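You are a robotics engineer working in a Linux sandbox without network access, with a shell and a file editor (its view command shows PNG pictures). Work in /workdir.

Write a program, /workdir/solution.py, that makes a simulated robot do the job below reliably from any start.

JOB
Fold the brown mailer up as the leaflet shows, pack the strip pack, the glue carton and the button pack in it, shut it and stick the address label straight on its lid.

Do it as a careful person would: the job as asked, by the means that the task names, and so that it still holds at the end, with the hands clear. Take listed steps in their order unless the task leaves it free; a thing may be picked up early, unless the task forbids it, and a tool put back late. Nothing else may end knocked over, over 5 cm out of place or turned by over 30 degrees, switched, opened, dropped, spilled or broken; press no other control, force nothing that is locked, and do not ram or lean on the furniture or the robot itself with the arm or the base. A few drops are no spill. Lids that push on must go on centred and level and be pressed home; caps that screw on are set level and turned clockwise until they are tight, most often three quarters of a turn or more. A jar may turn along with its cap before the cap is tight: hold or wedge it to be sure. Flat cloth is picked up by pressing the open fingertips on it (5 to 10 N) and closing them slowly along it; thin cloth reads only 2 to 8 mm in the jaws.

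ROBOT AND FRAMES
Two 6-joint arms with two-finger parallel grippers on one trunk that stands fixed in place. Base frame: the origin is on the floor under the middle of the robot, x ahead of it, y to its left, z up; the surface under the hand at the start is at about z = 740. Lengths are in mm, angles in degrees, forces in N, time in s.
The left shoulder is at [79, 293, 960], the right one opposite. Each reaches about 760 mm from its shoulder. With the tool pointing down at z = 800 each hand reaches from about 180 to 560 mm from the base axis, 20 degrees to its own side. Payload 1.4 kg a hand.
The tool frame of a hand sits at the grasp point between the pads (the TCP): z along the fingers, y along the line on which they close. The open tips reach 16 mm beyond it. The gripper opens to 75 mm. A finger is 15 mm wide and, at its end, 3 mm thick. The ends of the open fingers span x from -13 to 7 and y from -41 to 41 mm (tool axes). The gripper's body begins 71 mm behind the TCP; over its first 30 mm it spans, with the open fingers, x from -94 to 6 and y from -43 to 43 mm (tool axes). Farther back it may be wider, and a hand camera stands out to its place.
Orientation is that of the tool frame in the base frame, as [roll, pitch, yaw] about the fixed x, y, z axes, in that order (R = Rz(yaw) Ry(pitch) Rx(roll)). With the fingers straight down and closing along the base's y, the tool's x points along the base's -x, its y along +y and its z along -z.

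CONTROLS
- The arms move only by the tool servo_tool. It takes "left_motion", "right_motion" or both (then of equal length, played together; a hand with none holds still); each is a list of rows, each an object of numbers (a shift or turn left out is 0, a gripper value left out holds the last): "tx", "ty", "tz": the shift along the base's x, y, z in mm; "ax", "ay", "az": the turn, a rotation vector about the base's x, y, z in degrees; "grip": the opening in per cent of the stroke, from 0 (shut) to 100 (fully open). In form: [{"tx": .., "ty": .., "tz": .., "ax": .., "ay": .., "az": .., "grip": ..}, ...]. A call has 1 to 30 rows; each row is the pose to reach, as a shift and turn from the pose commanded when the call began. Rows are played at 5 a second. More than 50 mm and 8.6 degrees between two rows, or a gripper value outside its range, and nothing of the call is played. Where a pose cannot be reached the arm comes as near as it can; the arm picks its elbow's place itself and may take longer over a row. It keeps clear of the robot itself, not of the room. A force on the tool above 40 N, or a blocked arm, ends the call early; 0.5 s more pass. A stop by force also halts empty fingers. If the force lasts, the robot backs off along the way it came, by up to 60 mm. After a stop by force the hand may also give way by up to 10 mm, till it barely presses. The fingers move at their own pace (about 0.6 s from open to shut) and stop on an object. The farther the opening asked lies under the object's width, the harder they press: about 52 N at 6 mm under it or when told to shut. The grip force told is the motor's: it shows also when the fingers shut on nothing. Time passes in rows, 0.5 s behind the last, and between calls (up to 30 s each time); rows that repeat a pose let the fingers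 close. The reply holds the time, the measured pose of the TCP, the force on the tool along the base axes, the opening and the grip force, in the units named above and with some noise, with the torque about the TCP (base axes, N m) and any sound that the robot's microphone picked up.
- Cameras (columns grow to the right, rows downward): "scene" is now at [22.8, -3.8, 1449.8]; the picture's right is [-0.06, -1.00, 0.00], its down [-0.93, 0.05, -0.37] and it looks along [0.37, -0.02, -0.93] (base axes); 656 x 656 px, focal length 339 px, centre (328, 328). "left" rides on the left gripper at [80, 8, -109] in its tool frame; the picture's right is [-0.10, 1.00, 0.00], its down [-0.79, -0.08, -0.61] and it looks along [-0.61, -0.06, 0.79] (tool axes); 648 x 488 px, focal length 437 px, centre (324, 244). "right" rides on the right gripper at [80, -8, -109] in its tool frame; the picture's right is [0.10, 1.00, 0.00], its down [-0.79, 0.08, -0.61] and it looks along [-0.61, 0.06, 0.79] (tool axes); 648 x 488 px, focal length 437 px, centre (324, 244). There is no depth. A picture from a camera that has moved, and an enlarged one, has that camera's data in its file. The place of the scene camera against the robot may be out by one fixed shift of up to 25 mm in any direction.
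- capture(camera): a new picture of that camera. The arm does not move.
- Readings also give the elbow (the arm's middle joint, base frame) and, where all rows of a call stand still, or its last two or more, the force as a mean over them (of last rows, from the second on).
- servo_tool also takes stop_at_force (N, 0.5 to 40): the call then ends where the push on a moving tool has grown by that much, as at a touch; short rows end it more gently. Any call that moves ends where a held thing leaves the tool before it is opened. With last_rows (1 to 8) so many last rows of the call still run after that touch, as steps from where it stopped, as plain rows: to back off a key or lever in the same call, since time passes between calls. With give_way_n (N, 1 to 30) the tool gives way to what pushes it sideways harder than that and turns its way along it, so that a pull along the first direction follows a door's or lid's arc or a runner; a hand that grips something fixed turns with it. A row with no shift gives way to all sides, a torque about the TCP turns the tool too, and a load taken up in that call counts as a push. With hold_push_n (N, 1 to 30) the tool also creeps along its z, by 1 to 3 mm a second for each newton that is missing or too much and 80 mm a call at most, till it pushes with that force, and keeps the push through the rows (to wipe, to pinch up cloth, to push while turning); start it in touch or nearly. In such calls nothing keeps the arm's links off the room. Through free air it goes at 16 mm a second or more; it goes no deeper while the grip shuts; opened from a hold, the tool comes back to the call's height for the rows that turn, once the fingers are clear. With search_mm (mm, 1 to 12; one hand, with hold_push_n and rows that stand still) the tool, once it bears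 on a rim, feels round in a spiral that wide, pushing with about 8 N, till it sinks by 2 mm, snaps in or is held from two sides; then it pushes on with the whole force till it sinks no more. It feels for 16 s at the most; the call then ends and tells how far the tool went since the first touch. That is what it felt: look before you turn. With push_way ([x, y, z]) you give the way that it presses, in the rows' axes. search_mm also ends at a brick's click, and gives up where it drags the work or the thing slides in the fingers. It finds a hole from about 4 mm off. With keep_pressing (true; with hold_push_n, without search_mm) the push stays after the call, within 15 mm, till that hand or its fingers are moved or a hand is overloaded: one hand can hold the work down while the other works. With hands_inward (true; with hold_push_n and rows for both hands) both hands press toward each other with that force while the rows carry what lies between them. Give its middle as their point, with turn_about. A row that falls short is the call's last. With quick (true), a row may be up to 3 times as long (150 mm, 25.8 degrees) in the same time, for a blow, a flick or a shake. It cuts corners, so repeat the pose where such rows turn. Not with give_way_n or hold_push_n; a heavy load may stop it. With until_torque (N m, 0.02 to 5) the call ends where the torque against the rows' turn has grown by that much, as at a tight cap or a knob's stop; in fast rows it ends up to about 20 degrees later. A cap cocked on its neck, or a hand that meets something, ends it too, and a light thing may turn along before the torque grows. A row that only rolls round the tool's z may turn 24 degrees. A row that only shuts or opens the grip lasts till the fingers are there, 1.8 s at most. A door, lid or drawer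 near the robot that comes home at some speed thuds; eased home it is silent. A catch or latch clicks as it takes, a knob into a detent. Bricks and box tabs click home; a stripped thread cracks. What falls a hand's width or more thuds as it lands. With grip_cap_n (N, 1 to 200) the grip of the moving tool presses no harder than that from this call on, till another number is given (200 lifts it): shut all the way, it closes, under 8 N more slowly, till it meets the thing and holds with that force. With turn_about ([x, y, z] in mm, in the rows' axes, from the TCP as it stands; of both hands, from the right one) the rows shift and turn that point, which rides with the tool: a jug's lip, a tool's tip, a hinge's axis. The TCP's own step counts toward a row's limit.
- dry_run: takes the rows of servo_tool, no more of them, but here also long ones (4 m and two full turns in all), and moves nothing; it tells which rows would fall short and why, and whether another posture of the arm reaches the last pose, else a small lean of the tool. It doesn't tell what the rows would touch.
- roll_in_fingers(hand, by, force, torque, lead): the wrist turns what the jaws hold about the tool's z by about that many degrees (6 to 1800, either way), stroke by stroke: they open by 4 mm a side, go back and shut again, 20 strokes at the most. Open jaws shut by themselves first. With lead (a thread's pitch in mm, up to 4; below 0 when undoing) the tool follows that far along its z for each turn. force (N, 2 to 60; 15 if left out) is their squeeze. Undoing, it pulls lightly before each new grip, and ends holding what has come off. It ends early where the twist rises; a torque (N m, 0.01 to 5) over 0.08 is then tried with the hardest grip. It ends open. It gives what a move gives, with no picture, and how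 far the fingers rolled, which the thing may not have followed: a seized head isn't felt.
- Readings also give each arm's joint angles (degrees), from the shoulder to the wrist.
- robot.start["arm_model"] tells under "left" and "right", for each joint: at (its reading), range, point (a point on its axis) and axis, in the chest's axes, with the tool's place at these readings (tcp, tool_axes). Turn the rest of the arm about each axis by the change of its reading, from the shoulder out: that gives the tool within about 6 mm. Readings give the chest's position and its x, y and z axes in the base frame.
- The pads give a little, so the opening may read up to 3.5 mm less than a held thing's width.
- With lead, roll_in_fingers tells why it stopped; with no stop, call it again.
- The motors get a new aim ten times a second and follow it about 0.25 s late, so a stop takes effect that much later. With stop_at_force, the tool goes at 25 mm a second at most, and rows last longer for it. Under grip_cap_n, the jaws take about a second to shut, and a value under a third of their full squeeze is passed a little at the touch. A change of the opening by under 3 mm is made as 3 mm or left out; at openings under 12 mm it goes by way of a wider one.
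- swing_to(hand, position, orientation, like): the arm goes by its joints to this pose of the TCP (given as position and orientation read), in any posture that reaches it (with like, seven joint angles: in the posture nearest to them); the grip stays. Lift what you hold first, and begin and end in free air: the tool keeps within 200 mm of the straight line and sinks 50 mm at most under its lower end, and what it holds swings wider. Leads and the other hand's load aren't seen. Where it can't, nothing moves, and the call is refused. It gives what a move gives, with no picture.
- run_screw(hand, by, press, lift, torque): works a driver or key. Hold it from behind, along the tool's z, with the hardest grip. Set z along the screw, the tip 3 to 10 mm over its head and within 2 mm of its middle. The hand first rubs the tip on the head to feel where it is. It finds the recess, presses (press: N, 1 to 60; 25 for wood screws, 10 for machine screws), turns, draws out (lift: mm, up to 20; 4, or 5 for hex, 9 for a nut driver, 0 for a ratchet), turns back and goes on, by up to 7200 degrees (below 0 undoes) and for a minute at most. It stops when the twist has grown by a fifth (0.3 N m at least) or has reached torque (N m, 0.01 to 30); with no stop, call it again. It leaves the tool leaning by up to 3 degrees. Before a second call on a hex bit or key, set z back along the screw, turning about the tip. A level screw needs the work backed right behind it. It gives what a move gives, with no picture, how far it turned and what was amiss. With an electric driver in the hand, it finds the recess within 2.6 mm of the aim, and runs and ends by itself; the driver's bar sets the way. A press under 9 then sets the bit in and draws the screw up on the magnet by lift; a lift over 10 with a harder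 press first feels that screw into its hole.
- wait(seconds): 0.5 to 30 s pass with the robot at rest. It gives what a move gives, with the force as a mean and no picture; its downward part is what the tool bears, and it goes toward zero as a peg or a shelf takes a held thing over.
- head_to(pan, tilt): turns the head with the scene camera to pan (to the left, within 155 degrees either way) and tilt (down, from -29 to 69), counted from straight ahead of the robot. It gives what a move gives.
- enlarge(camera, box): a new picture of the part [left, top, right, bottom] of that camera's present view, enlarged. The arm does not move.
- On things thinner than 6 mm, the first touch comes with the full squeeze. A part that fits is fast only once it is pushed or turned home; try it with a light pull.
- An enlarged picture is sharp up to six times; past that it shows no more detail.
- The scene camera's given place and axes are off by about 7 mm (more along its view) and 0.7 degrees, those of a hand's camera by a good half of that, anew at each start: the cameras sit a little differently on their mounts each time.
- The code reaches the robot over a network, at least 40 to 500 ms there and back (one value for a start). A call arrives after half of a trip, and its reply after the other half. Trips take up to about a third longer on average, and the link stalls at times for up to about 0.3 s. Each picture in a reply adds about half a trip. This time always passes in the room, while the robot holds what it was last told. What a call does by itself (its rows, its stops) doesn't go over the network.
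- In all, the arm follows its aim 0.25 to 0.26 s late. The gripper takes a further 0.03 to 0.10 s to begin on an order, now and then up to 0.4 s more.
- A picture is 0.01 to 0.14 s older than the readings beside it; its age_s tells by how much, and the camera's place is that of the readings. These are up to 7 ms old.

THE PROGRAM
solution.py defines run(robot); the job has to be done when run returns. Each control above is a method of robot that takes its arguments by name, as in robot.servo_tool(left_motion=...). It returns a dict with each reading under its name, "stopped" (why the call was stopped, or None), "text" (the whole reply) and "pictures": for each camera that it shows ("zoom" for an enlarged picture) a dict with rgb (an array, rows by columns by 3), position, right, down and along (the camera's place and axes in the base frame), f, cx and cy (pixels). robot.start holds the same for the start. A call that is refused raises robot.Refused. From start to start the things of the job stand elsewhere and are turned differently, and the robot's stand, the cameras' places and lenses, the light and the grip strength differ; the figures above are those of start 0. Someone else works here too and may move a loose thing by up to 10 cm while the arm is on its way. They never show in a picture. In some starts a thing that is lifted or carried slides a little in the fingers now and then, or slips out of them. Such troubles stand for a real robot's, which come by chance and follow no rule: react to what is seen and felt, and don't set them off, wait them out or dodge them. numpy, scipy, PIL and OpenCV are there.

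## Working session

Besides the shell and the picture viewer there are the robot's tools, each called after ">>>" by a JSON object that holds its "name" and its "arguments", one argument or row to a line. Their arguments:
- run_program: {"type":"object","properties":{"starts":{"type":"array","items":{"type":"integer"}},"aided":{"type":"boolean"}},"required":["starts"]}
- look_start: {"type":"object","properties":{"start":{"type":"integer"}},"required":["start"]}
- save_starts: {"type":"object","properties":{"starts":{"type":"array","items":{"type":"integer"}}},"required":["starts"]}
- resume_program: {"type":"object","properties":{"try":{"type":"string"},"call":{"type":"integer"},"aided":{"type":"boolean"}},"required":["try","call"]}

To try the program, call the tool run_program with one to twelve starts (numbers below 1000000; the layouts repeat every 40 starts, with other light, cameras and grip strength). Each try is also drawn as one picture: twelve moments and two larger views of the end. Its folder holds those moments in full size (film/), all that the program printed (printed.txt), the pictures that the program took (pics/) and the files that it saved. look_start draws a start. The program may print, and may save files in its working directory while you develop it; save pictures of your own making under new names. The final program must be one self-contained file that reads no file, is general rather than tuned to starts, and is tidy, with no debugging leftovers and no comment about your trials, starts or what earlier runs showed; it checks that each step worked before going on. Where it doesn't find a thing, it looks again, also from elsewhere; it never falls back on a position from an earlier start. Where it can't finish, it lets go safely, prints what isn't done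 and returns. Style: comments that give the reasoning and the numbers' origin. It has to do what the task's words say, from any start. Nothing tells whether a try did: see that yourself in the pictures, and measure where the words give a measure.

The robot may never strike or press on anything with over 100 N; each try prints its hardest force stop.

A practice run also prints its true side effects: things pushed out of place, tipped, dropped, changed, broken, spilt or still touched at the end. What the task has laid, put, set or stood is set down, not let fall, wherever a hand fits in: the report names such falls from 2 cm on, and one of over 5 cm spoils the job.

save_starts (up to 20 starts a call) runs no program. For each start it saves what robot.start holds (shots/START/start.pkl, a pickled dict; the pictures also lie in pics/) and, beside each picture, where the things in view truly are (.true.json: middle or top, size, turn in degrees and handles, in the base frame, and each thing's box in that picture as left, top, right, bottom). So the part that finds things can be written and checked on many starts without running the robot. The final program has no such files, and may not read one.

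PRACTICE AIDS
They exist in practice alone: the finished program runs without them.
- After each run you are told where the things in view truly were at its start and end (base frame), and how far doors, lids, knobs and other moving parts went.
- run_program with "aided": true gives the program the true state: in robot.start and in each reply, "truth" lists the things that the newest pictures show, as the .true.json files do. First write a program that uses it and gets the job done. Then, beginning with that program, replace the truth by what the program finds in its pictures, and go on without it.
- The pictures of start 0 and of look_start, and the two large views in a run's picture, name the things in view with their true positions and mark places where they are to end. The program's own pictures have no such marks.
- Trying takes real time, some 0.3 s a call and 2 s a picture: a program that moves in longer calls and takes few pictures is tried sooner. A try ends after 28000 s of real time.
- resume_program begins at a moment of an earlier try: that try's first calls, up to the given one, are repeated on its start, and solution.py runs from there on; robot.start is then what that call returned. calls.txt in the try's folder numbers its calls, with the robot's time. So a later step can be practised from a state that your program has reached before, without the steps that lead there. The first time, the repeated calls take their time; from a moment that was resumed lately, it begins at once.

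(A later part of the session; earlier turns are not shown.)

```bash
cd /workdir; wc -l src/*.py; ls dev runs | tail -120
```

```text
   165 src/a_geom.py
   163 src/b_arm.py
   225 src/c_rig.py
   303 src/d_see.py
   438 src/e_fold.py
   234 src/f_pack.py
   244 src/h_plan.py
    80 src/k_job.py
   107 src/x_dev.py
  1959 total
dev:
bot0.py
bot1.py
bot2.py
e1.py
e10.py
e11.py
e12.py
e2.py
e3.py
e4.py
e5.py
e6.py
e7.py
e8.py
e9.py
f1.py
f2.py
g1.py
g2.py
g3.py
g4.py
kin.py
model.py
par36.py

runs:
003_start0
004_start0
005_start36
006_start36
007_start36
008_start36
009_start36
010_start36
011_start36
012_start36
013_start36
014_start36
015_start36
016_start36
017_start36
018_start36
019_start36
020_start36
021_start36
022_start36
023_start36
024_start36
025_start36
026_start36
027_start36
028_start36
029_start36
030_start36
031_start36
032_start36
033_start36
034_start36
035_start36
036_start36
037_start36
038_start36
039_start36
040_start36
041_start36
042_start36
043_start36
044_start36
045_start36
046_start36
047_start36
048_start36
049_start36
050_start36
051_start36
052_start36
053_start36
054_start36
055_start36
056_start36
057_start36
058_start36
059_start36
060_start36
061_start36
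062_start36
063_start36
064_start36
065_start36
066_start1
066_start14
066_start30
066_start36
067_start36
068_start1
068_start14
068_start36
069_start1
069_start10
069_start36
070_start36
071_start1
071_start10
071_start36
072_start36
073_start10
073_start26
073_start36
074_start36
075_start36
076_start36
077_start36
078_start36
079_start36
080_start36
```

```bash
cd /workdir; cat src/a_geom.py src/b_arm.py
```

```text
import re
from copy import copy
from functools import partial
from itertools import product
import time

import cv2
import numpy as np
from scipy.ndimage import binary_dilation, binary_fill_holes, distance_transform_edt, label as label_patches
from scipy.optimize import least_squares
from scipy.spatial.transform import Rotation

inv, norm = np.linalg.inv, np.linalg.norm
SIDES = LEFT, RIGHT = 1, -1     # a hand is named by the sign of y on its side
TABLE = 740.0


class Failed(Exception):
    """A step did not work; the text says which."""


# ---------------------------------------------------------------- geometry (mm, degrees)

def turn(vector):
    return Rotation.from_rotvec(np.asarray(vector, float), degrees=True).as_matrix()


def turn_vector(matrix):
    return Rotation.from_matrix(matrix).as_rotvec(degrees=True)


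def frame(origin=(0, 0, 0), axes=np.eye(3)):
    pose = np.eye(4)
    pose[:3, :3], pose[:3, 3] = axes, origin
    return pose


def flat(x, y, yaw, z=TABLE):
    return frame((x, y, z), turn((0, 0, yaw)))


def yaw_of(pose):
    return np.degrees(np.arctan2(pose[1, 0], pose[0, 0]))


def carry(pose, points):
    return np.asarray(points, float) @ pose[:3, :3].T + pose[:3, 3]


def unit(vector):
    return np.asarray(vector, float) / norm(vector)


def cos(angle):
    return np.cos(np.radians(angle))


def sin(angle):
    return np.sin(np.radians(angle))


def span(start, end, step):
    return np.linspace(start, end, int(np.ceil(abs(end - start) / step)) + 1)


def blend(a, b, share):
    """The pose that lies this share of the way from a to b."""
    twist = turn_vector(b[:3, :3] @ a[:3, :3].T)
    return frame(a[:3, 3] + share * (b[:3, 3] - a[:3, 3]), turn(share * twist) @ a[:3, :3])


def rows_needed(a, b, step, twist):
    far = norm(b[:3, 3] - a[:3, 3]) / step
    return int(np.ceil(max(far, norm(turn_vector(b[:3, :3] @ a[:3, :3].T)) / twist, 0.1)))


CELL = 4.0      # mm between the points of a view from above
GRID = np.stack(np.meshgrid(np.arange(100, 1000, CELL), np.arange(-760, 760, CELL), indexing='ij'), 2)


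def at_height(points, z):
    return np.concatenate([points, np.full((*np.shape(points)[:-1], 1), z)], -1)


def nudged(pose, change):
    return pose @ frame(change[:3], turn(change[3:]))


def on_map(values, points):
    cells = np.clip(np.round((points[..., :2] - GRID[0, 0]) / CELL), 0, np.array(values.shape) - 1)
    return values[tuple(np.moveaxis(cells.astype(int), -1, 0))]


# ---------------------------------------------------------------- the mailer
# Its frame: origin on the table under the middle of the floor panel, u (x) toward the lid,
# v (y) to the left. The outlines are those of the flat blank, measured in the pictures.

CARD = 2.8
FLOOR_U, FLOOR_V = 66.5, 108.3


def both_halves(half):
    half = np.array(half, float)
    return np.vstack([half, (half * [1, -1])[::-1]])


def rectangle(length, width):
    return both_halves([(-length / 2, width / 2), (length / 2, width / 2)])


def blank():
    """name: (parent, a point of the crease, its axis, outline). Paired panels are (name, side)."""
    panels = {
        'floor': (None, None, None, both_halves([(-66.5, 108.3), (66.5, 108.3)])),
        'front': ('floor', (-66.5, 0), (0, 1), both_halves([(-139, 105), (-66.5, 105)])),
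        'back': ('floor', (66.5, 0), (0, -1), both_halves([(66.5, 105), (139.6, 105)])),
        'lid': ('back', (139.6, 0), (0, -1), both_halves([(139.6, 97.6), (269.1, 97.6)])),
        'tuck': ('lid', (269.1, 0), (0, -1),
                 both_halves([(269.1, 93), (315, 93), (326, 90), (334, 82), (336.5, 71)]))}
    ear = np.array([(69.5, 105), (137.5, 105), (134.5, 142), (121.5, 166), (73, 166), (69.5, 163)])
    wing = [(142, 97.6), (263, 97.6), (240, 161.5), (195, 161.5), (172, 145), (157, 131),
            (148, 119), (143.5, 108)]
    for s in (LEFT, RIGHT):
        for name, parent, crease, outline in (
                ('front ear', 'front', 105, ear * [-1, 1]), ('back ear', 'back', 105, ear),
                ('wing', 'lid', 97.6, wing),
                ('outer', 'floor', 108.3, [(-68, 108.3), (68, 108.3), (68, 181.3), (-68, 181.3)]),
                ('top', ('outer', s), 181.3, [(-64, 181.3), (64, 181.3), (64, 188.2), (-64, 188.2)]),
                ('inner', ('top', s), 188.2, [(-64, 188.2), (64, 188.2), (61.3, 258), (-61.3, 258)])):
            panels[name, s] = (parent, (0, s * crease), (s, 0), np.array(outline, float) * [1, s])
    return panels


PANELS = blank()


def crease(name, angle):
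    """The motion that folds a panel of the flat blank by this angle."""
    _, point, axis, _ = PANELS[name]
    pivot, fold = np.array([*point, CARD / 2]), turn(np.array([*axis, 0]) * angle)
    return frame(pivot - fold @ pivot, fold)


def panel_frames(pose, angles):
    # With its back crease bent a little the blank may rest on its lid, the floor tilted up.
    frames = {'floor': pose @ crease('back', -angles.get('tilt', 0))}
    for name, (parent, *_) in PANELS.items():
        if parent:
            frames[name] = frames[parent] @ crease(name, angles.get(name, 0))
    return frames


def outward(outline):
    """Unit normals of a convex outline's edges, pointing out."""
    along = np.roll(outline, -1, 0) - outline
    normals = along[:, ::-1] * [1, -1] / norm(along, axis=1)[:, None]
    return normals * np.sign(np.sum(normals * (outline - outline.mean(0)), 1))[:, None]


def slab_distance(pose, outline, thickness, points):
    """From points to a convex outline that is thickened along its frame's z (never too large)."""
    local, normals = carry(inv(pose), points), outward(outline)
    beside = (local[..., :2] @ normals.T - np.sum(normals * outline, 1)).max(-1)
    above = np.abs(local[..., 2] - thickness / 2) - thickness / 2
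    return np.hypot(np.maximum(beside, 0), np.maximum(above, 0))


# ---------------------------------------------------------------- one arm

JOINTS = [0, 1, 3, 4, 5, 6]     # the third of the seven readings is no joint
TIP = 16.0                      # the fingertips lie this far beyond the TCP
# Friction makes each joint trail its command by this much (measured in free moves).
LAG = np.array([0.35, 1.3, 0.95, 1.15, 1.1, 0.85])
# N m per radian with which the joints pull toward their command.
STIFFNESS = np.array([80, 80, 80, 10, 10, 10.0])
NOTHING = np.zeros((0, 3))


def hand_balls(gap):
    """Balls (x, y, z, radius) in the tool frame that cover the gripper and its camera."""
    balls = [(x, y, -63, 14) for x in (-82, -57, -31, -6) for y in (-32, -11, 11, 32)]
    balls += [(-44, 0, -95, 32), (-44, 0, -125, 32), (-80, 0, -90, 20), (-44, 0, -166, 40),
              (80, 0, -115, 20), (45, 0, -115, 9), (15, 0, -115, 9)]
    # A finger is a wedge: straight on the camera's side, sloping at 45 degrees on the other.
    for z, back, thick, count in ((14, -4, 2.5, 2), (6, -12, 4, 2), (-4, -22, 7, 3),
                                  (-14, -33, 12, 3), (-26, -48, 17, 3), (-41, -85, 24, 4)):
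        balls += [(x, side * (gap + thick) / 2, z, thick / 2) for side in (1, -1)
                  for x in np.linspace(back + thick / 2, 7 - thick / 2, count)]
    return np.array(balls, float)


class Arm:
    """Kinematics of one arm, for many postures at once, as it is read and as it truly stands."""

    load = NOTHING      # corners of what the hand carries, in the tool frame

    def __init__(self, side, start):
        self.name = 'left' if side == LEFT else 'right'
        model, chest = start['arm_model'][self.name], np.array(start['chest position'])
        self.zero = np.array(model['at'])[JOINTS]
        self.limits = np.array(model['range'])[JOINTS].T
        self.points = np.array(model['point'])[JOINTS] + chest
        self.axes = np.array([unit(model['axis'][j]) for j in JOINTS])
        self.home = frame(model['tcp'] + chest, turn(turn_vector(np.array(model['tool_axes']).T)))
        # Rows: joint offsets, sag per N m of weight, shift and turn of the foot and of the camera.
        self.error = np.zeros((4, 6))
        self.gap = start[self.name + '_finger_gap']
        self.resync(start)

    def joints(self, reading):
        return np.array(reading[self.name + '_joint angles'])[JOINTS]

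    def resync(self, reading):
        """Take the command to be where the arm stands."""
        self.aim = self.ordered = self.joints(reading)
        self.drag = np.zeros(6)
        self.command = self.nominal(self.aim)[0][0]

    def nominal(self, q):
        """Tool poses, joint points and joint axes by the robot's own model."""
        q = np.atleast_2d(q)
        spin, shift = np.tile(np.eye(3), (len(q), 1, 1)), np.zeros((len(q), 3))
        points, axes = [], []
        for point, axis, angle in zip(self.points, self.axes, (q - self.zero).T):
            points.append(spin @ point + shift)
            axes.append(spin @ axis)
            skew = np.cross(np.eye(3), axis)
            spin = spin @ (np.eye(3) + sin(angle)[:, None, None] * skew
                           + (1 - cos(angle))[:, None, None] * (skew @ skew))
            shift = points[-1] - spin @ point
        poses = np.tile(np.eye(4), (len(q), 1, 1))
        poses[:, :3, :3], poses[:, :3, 3] = spin, shift
        return poses @ self.home, np.stack(points, 1), np.stack(axes, 1)

    def true(self, q, error=None):
        """The same with the calibrated errors."""
        offset, sag, foot = (self.error if error is None else error)[:3]
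        poses, points, axes = self.nominal(q)
        # Rough masses (kg) of the links beyond each joint: only the load's shape matters.
        centres = [points[:, 1:3].mean(1), points[:, 2:4].mean(1), points[:, 4], points[:, 5],
                   (poses @ [-35, 0, -100, 1])[:, :3]]
        weight = np.zeros((len(poses), 6))
        for last, (mass, centre) in enumerate(zip((1.2, 0.9, 0.45, 0.4, 0.75), centres), 2):
            lever = np.cross(axes[:, :last], centre[:, None] - points[:, :last])
            weight[:, :last] -= 9.81e-3 * mass * lever[..., 2]
        poses, points, axes = self.nominal(q + offset + sag * weight)
        base = frame(self.points[0] + foot[:3], turn(foot[3:])) @ frame(-self.points[0])
        return base @ poses, carry(base, points), axes @ base[:3, :3].T

    def camera(self, q, given, error=None):
        """The true pose of the hand's camera, from the one that comes with its picture."""
        error = self.error if error is None else error
        return nudged(np.squeeze(self.true(q, error)[0] @ inv(self.nominal(q)[0])) @ given, error[3])

    def solve(self, goals):
        """Joint readings at which the tool truly has these poses, and by how much it misses."""
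        goals = np.array(goals)
        out = goals[:, :2, 3] - self.points[0, :2]
        q = np.tile([0, 35, 90, 50, 90, 0.0], (len(goals), 1))
        q[:, 0] = -np.degrees(np.arctan2(out[:, 1], out[:, 0]))
        short, busy = np.full(len(q), np.inf), np.arange(len(q))
        for _ in range(30):
            poses, points, axes = self.true(q[busy])
            twist = turn_vector(goals[busy, :3, :3] @ poses[:, :3, :3].transpose(0, 2, 1))
            # A degree of twist counts like 3 mm.
            miss = np.hstack([goals[busy, :3, 3] - poses[:, :3, 3], 3 * twist])
            slope = np.concatenate([np.radians(np.cross(axes, poses[:, None, :3, 3] - points)),
                                    3 * axes], 2)
            step = np.linalg.solve(slope @ slope.transpose(0, 2, 1) + 0.02 * np.eye(6),
                                   slope @ miss[..., None])[..., 0]
            step /= np.maximum(1, np.abs(step).max(1, keepdims=True) / 30)
            moved = np.clip(q[busy] + step, self.limits[0] + 3, self.limits[1] - 3) - q[busy]
            q[busy], short[busy] = q[busy] + moved, norm(miss, axis=1)
            busy = busy[np.abs(moved).max(1) > 0.05]
            if not len(busy):
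                break
        return q, short

    def slack(self, q, miss):
        """How far these postures are from the joints' limits, a degree counting like 3 mm.
        A nearly straight elbow is hard to steer."""
        angles = np.minimum(q - self.limits[0] - (4, 4, 22, 4, 4, 4), self.limits[1] - 4 - q).min(1)
        return np.where(miss > 1, -10 - miss, 3 * angles)

    def balls(self, q, gap, as_read=False):
        """Centres (postures, balls, 3) and radii of balls round hand, wrist and both long links."""
        poses, points, axes = self.nominal(q) if as_read else self.true(q)
        hand = np.vstack([hand_balls(gap), np.insert(self.load, 3, 4, 1)])
        motor = points[:, 4] - 27 * axes[:, 4]
        links = [points[:, j] + share * (points[:, j - 1] - points[:, j])
                 for j in (3, 2) for share in (0, 0.2, 0.4, 0.6, 0.8)]
        centres = hand[:, :3] @ poses[:, :3, :3].transpose(0, 2, 1) + poses[:, None, :3, 3]
        centres = np.concatenate([centres, np.stack([points[:, 4], motor, *links], 1)], 1)
        return centres, np.r_[hand[:, 3], 38, 40, [45] * len(links)]

    def levers(self, q):
        """Metres that the fingertips move for a radian of each joint, and the joints' axes."""
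        poses, points, axes = self.nominal(q)
        return np.cross(axes, (poses @ [0, 0, TIP, 1])[:, None, :3] - points) / 1000, axes

    def give(self, way):
        """Millimetres by which a newton along this direction holds the fingertips back."""
        return 1000 * np.sum((self.levers(self.aim)[0] @ way) ** 2 / STIFFNESS)

    def wind(self, q, force):
        """How far the joints' commands must lie beyond q for the fingertips to push with force."""
        levers, axes = self.levers(q)
        wind = np.degrees(np.sum(levers * np.reshape(force, (-1, 1, 3)), 2) / STIFFNESS)
        # A tool that stands some 25 degrees off its command counts as blocked.
        return wind / np.maximum(1, norm(wind[:, None] @ axes, axis=2) / 21)

    def order(self, q, force):
        """The pose to command so that the joints come to q and the fingertips push with force."""
        # A joint that has moved 0.1 degrees one way is sliding that way against its friction.
        self.drag = np.clip(self.drag + (q - self.aim) / 0.1, -1, 1)
        self.aim = q
        self.ordered = np.clip(q + LAG * self.drag + self.wind(q, force)[0],
                               self.limits[0] + 0.3, self.limits[1] - 0.3)
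        return self.nominal(self.ordered)[0][0]

    def row(self, pose, gap):
        """The row of servo_tool that commands this pose."""
        change = np.r_[pose[:3, 3] - self.command[:3, 3],
                       turn_vector(pose[:3, :3] @ self.command[:3, :3].T)]
        row = dict(zip(('tx', 'ty', 'tz', 'ax', 'ay', 'az'), change.tolist()))
        if gap is not None:
            row['grip'] = float(np.clip(gap / 0.75, 0, 100))
        return row
```

```bash
cd /workdir; cat src/c_rig.py
```

```text
# ---------------------------------------------------------------- moving both arms

TO_ROBOT, OUTWARD = (-1, 0, 0), (0, 1, 0)


def lean(sideways, forward=0):
    """Direction of a left hand's fingers that lean inward and away from the robot."""
    return np.array([sin(forward) * cos(sideways), -sin(sideways), -cos(forward) * cos(sideways)])


def tool(point, fingers, camera, offset=(2, 0, TIP)):
    """Tool pose with its point `offset` at `point`, given where fingers and camera side face."""
    z = unit(fingers)
    y = unit(np.cross(z, camera))
    axes = np.c_[np.cross(y, z), y, z]
    return frame(point - axes @ offset, axes)


def mirrored(side, pose):
    """Poses are written for the left hand; this gives the same for either."""
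    flip = np.diag([1, side, 1, 1])
    return flip @ pose @ flip


def raised(pose, height):
    return frame((0, 0, height)) @ pose


def backed(pose, distance):
    return pose @ frame((0, 0, -distance))


def between(ours, theirs):
    """The clearance between two arms' balls; the small ones at the fingertips are left out."""
    (a, ra), (b, rb) = ((centres[:, radii > 8], radii[radii > 8]) for centres, radii in (ours, theirs))
    squares = np.sum(a * a, 2)[..., None] + np.sum(b * b, 2)[:, None] - 2 * a @ b.transpose(0, 2, 1)
    return ((np.sqrt(np.abs(squares)) - rb).min(2) - ra).min(1)


def from_plate(centres, radii):
    """The plate that carries the arms reaches to x = 160, at z = 840 to 862."""
    apart = np.hypot(np.maximum(centres[..., 0] - 160, 0), np.maximum(np.abs(centres[..., 2] - 851) - 11, 0))
    return (apart - radii)[:, :-5].min(1)


def from_mailer(centres, radii, angles):
    return np.min([(slab_distance(pose, PANELS[name][3], CARD, centres) - radii).min(1)
                   for name, pose in panel_frames(np.eye(4), angles).items()], 0)


class Rig:
    """The two arms, what is known to stand round them, and the ways to move them."""

    clicks = 0      # heard so far
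    holder = None   # (side, force) of a hand that presses the mailer on the table

    def __init__(self, robot):
        self.robot, self.reading = robot, robot.start
        self.arms = {side: Arm(side, robot.start) for side in (LEFT, RIGHT)}
        self.box = None         # the mailer's pose
        self.angles = {}        # and the angles of its creases
        self.obstacles = {}     # name: (map of the distance from it, height of its top)
        self.scene_error = np.eye(4)
        self.cards = {}         # camera: the card's colour in its pictures
        self.packs = {}         # name: pose

    def pose(self, side):
        """Where the tool is meant to stand."""
        return self.arms[side].true(self.arms[side].aim)[0][0]

    def actual(self, side):
        arm = self.arms[side]
        return arm.true(arm.joints(self.reading))[0][0]

    def gap(self, side):
        return self.reading[self.arms[side].name + '_finger_gap']

    def expect(self, condition, trouble):
        if not condition:
            raise Failed(trouble)

    def play(self, sides, postures, gap=None, force=(0, 0, 0)):
        """Take one arm, or a pair, through these postures; gap and force may change by row."""
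        if np.isscalar(sides):
            sides, postures = [sides], [postures]
        count = len(postures[0])
        forces = np.broadcast_to(force, (len(sides), count, 3))
        goals = [{side: (self.arms[side].order(q[k], push[k]), width)
                  for side, q, push in zip(sides, postures, forces)}
                 for k, width in enumerate(np.broadcast_to(gap, count))]
        if self.holder and self.holder[0] in sides:
            self.holder = None
        if self.holder:
            # The table's friction alone does not hold the card: the holder pushes back as well.
            side, down = self.holder
            for goal, push in zip(goals, forces[0]):
                goal[side] = (self.arms[side].order(self.arms[side].aim, (*-0.7 * push[:2], -down)), None)
        while goals:
            goals = self.send(goals)

    def send(self, goals, **options):
        """One call of servo_tool toward these goals, {side: (pose, gap)}; returns those left."""
        rows, reached, last = [], [], {side: self.arms[side].command for side in goals[0]}
        for k, goal in enumerate(goals[:30]):
            # servo_tool allows 30 rows of 50 mm and 8.6 degrees.
            parts = max(rows_needed(last[side], goal[side][0], 49, 8.4) for side in goal)
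            rows += [{side: (blend(last[side], pose, (n + 1) / parts), gap)
                      for side, (pose, gap) in goal.items()} for n in range(parts)]
            reached += [k] * (parts - 1) + [k + 1]
            last = {side: pose for side, (pose, _) in goal.items()}
        del rows[30:]
        self.reading = self.robot.servo_tool(**{
            self.arms[side].name + '_motion': [self.arms[side].row(*row[side]) for row in rows]
            for side in last}, **options)
        self.clicks += self.reading['text'].count('click')
        for side, (pose, gap) in rows[-1].items():
            self.arms[side].command = pose
            self.arms[side].gap = self.arms[side].gap if gap is None else gap
        why = self.reading['stopped'] or ''
        # Card that slides between the jaws counts as a lost load. That ends the call and takes
        # the push off both hands, so both are sent on to where they were meant to be.
        slipped = re.search(r'row (\d+).*left the tool', why)
        if slipped:
            holding = {side: (arm.command, None) for side, arm in self.arms.items()}
            for arm in self.arms.values():
                arm.command = arm.nominal(arm.joints(self.reading))[0][0]
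            done = min(reached[min(int(slipped[1]), len(rows)) - 1], len(goals) - 1)
            return [{**holding, **goal} for goal in goals[done:]]
        if why or 'short by' in self.reading['text']:
            for side in self.arms if why else last:
                self.arms[side].resync(self.reading)
            self.holder = None
            raise Failed('an arm was stopped on its way')
        return goals[reached[len(rows) - 1]:]

    def follow(self, side, poses, gap=None, force=(0, 0, 0)):
        postures, miss = self.arms[side].solve(poses)
        if miss.max() > 2:
            raise Failed(f'the {self.arms[side].name} arm cannot reach its work')
        self.play(side, postures, gap, force)

    def line(self, side, goal, step=15, gap=None, force=(0, 0, 0)):
        """Straight to the goal, step mm a row."""
        start = self.pose(side)
        count = rows_needed(start, goal, step, 6)
        self.follow(side, [blend(start, goal, (k + 1) / count) for k in range(count)], gap, force)

    def stay(self, side, gap=None, force=(0, 0, 0), rows=2):
        self.play(side, [self.arms[side].aim] * rows, gap, force)

    def settle(self, side):
        """The joints' friction varies: go on by what the tool still misses."""
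        miss = (self.pose(side) - self.actual(side))[:3, 3]
        if norm(miss) > 4:
            self.line(side, frame(miss) @ self.pose(side), 6)

    def bear_down(self, side, force):
        self.stay(side, force=(0, 0, -force))
        self.holder = side, force

    def squeeze(self, side, force, rows=4):
        """Shut the jaws with no more than this force, which also caps all later grips."""
        arm = self.arms[side]
        goals = [{side: (arm.command, 0)}] * rows
        while goals:
            goals = self.send(goals, grip_cap_n=force)

    def keep_clear(self, name, cells, top):
        self.obstacles[name] = (CELL * distance_transform_edt(~cells), top)

    def room(self, side, postures, gap):
        """The clearance of an arm in these postures from each thing round it."""
        balls, other = self.arms[side].balls(postures, gap), self.arms[-side]
        gaps = {'arm': between(balls, other.balls(other.aim, other.gap)), **self.surroundings(*balls),
                'table': (balls[0][..., 2] - balls[1]).min(1) - TABLE}
        if self.box is not None:
            gaps['mailer'] = from_mailer(carry(inv(self.box), balls[0]), balls[1], self.angles)
        return gaps

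    def surroundings(self, centres, radii):
        gaps = {'plate': from_plate(centres, radii)}
        for name, (distances, top) in self.obstacles.items():
            gaps[name] = (np.hypot(on_map(distances, centres), np.maximum(centres[..., 2] - top, 0))
                          - radii).min(1)
        return gaps

    def parked(self, side):
        """Beside the mailer and high enough to pass over feeder, packs and side walls."""
        return mirrored(side, tool((330, 390, TABLE + 190), (sin(20), 0, -cos(20)), (-1, 0, 0)))

    def travel(self, side, goal, gap):
        """Through free air to the goal, by the route that keeps best clear of everything."""
        arm, best = self.arms[side], (-np.inf, None)
        start, width = self.pose(side), max(gap, arm.gap)
        ways = [(0, 0, 0), (0, 0, 50), (0, 0, 110), (-50, 0, 80), (0, side * 70, 60),
                (-60, side * 110, 110)]
        poses = [frame(way) @ end for end in (start, goal) for way in ways]
        stops, miss = arm.solve(poses + [self.parked(side)])
        if miss[len(ways)] > 2:
            raise Failed(f'the {arm.name} arm cannot reach its work')
        stops[0] = arm.aim
        routes = [[0, k, *via, k + len(ways), len(ways)] for via in ([], [-1]) for k in range(len(ways))]
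        for route in routes:
            path = [arm.aim]
            for q in stops[route[1:]]:
                path += list(np.linspace(path[-1], q, int(np.ceil(np.abs(q - path[-1]).max() / 5)) + 1)[1:])
            clear = np.min(list(self.room(side, path, width).values()), 0)
            # The arm cuts corners, so 30 mm are asked for, but less near the route's ends.
            tips = arm.true(path)[0][:, :3, 3]
            wanted = np.minimum(30, np.minimum(clear[0] + norm(tips - tips[0], axis=1) / 4,
                                               clear[-1] + norm(tips - tips[-1], axis=1) / 4))
            score = (clear - wanted).min() - len(path) / 10
            if score > best[0]:
                best = (score, path, clear)
            if (clear - wanted).min() > -1:
                break
        if best[2].min() < min(0, best[2][0], best[2][-1]) - 1:
            raise Failed(f'the {arm.name} arm has no free way')
        self.play(side, best[1], gap)

    def park(self, *sides):
        for side in sides:
            self.travel(side, self.parked(side), self.arms[side].gap)
```

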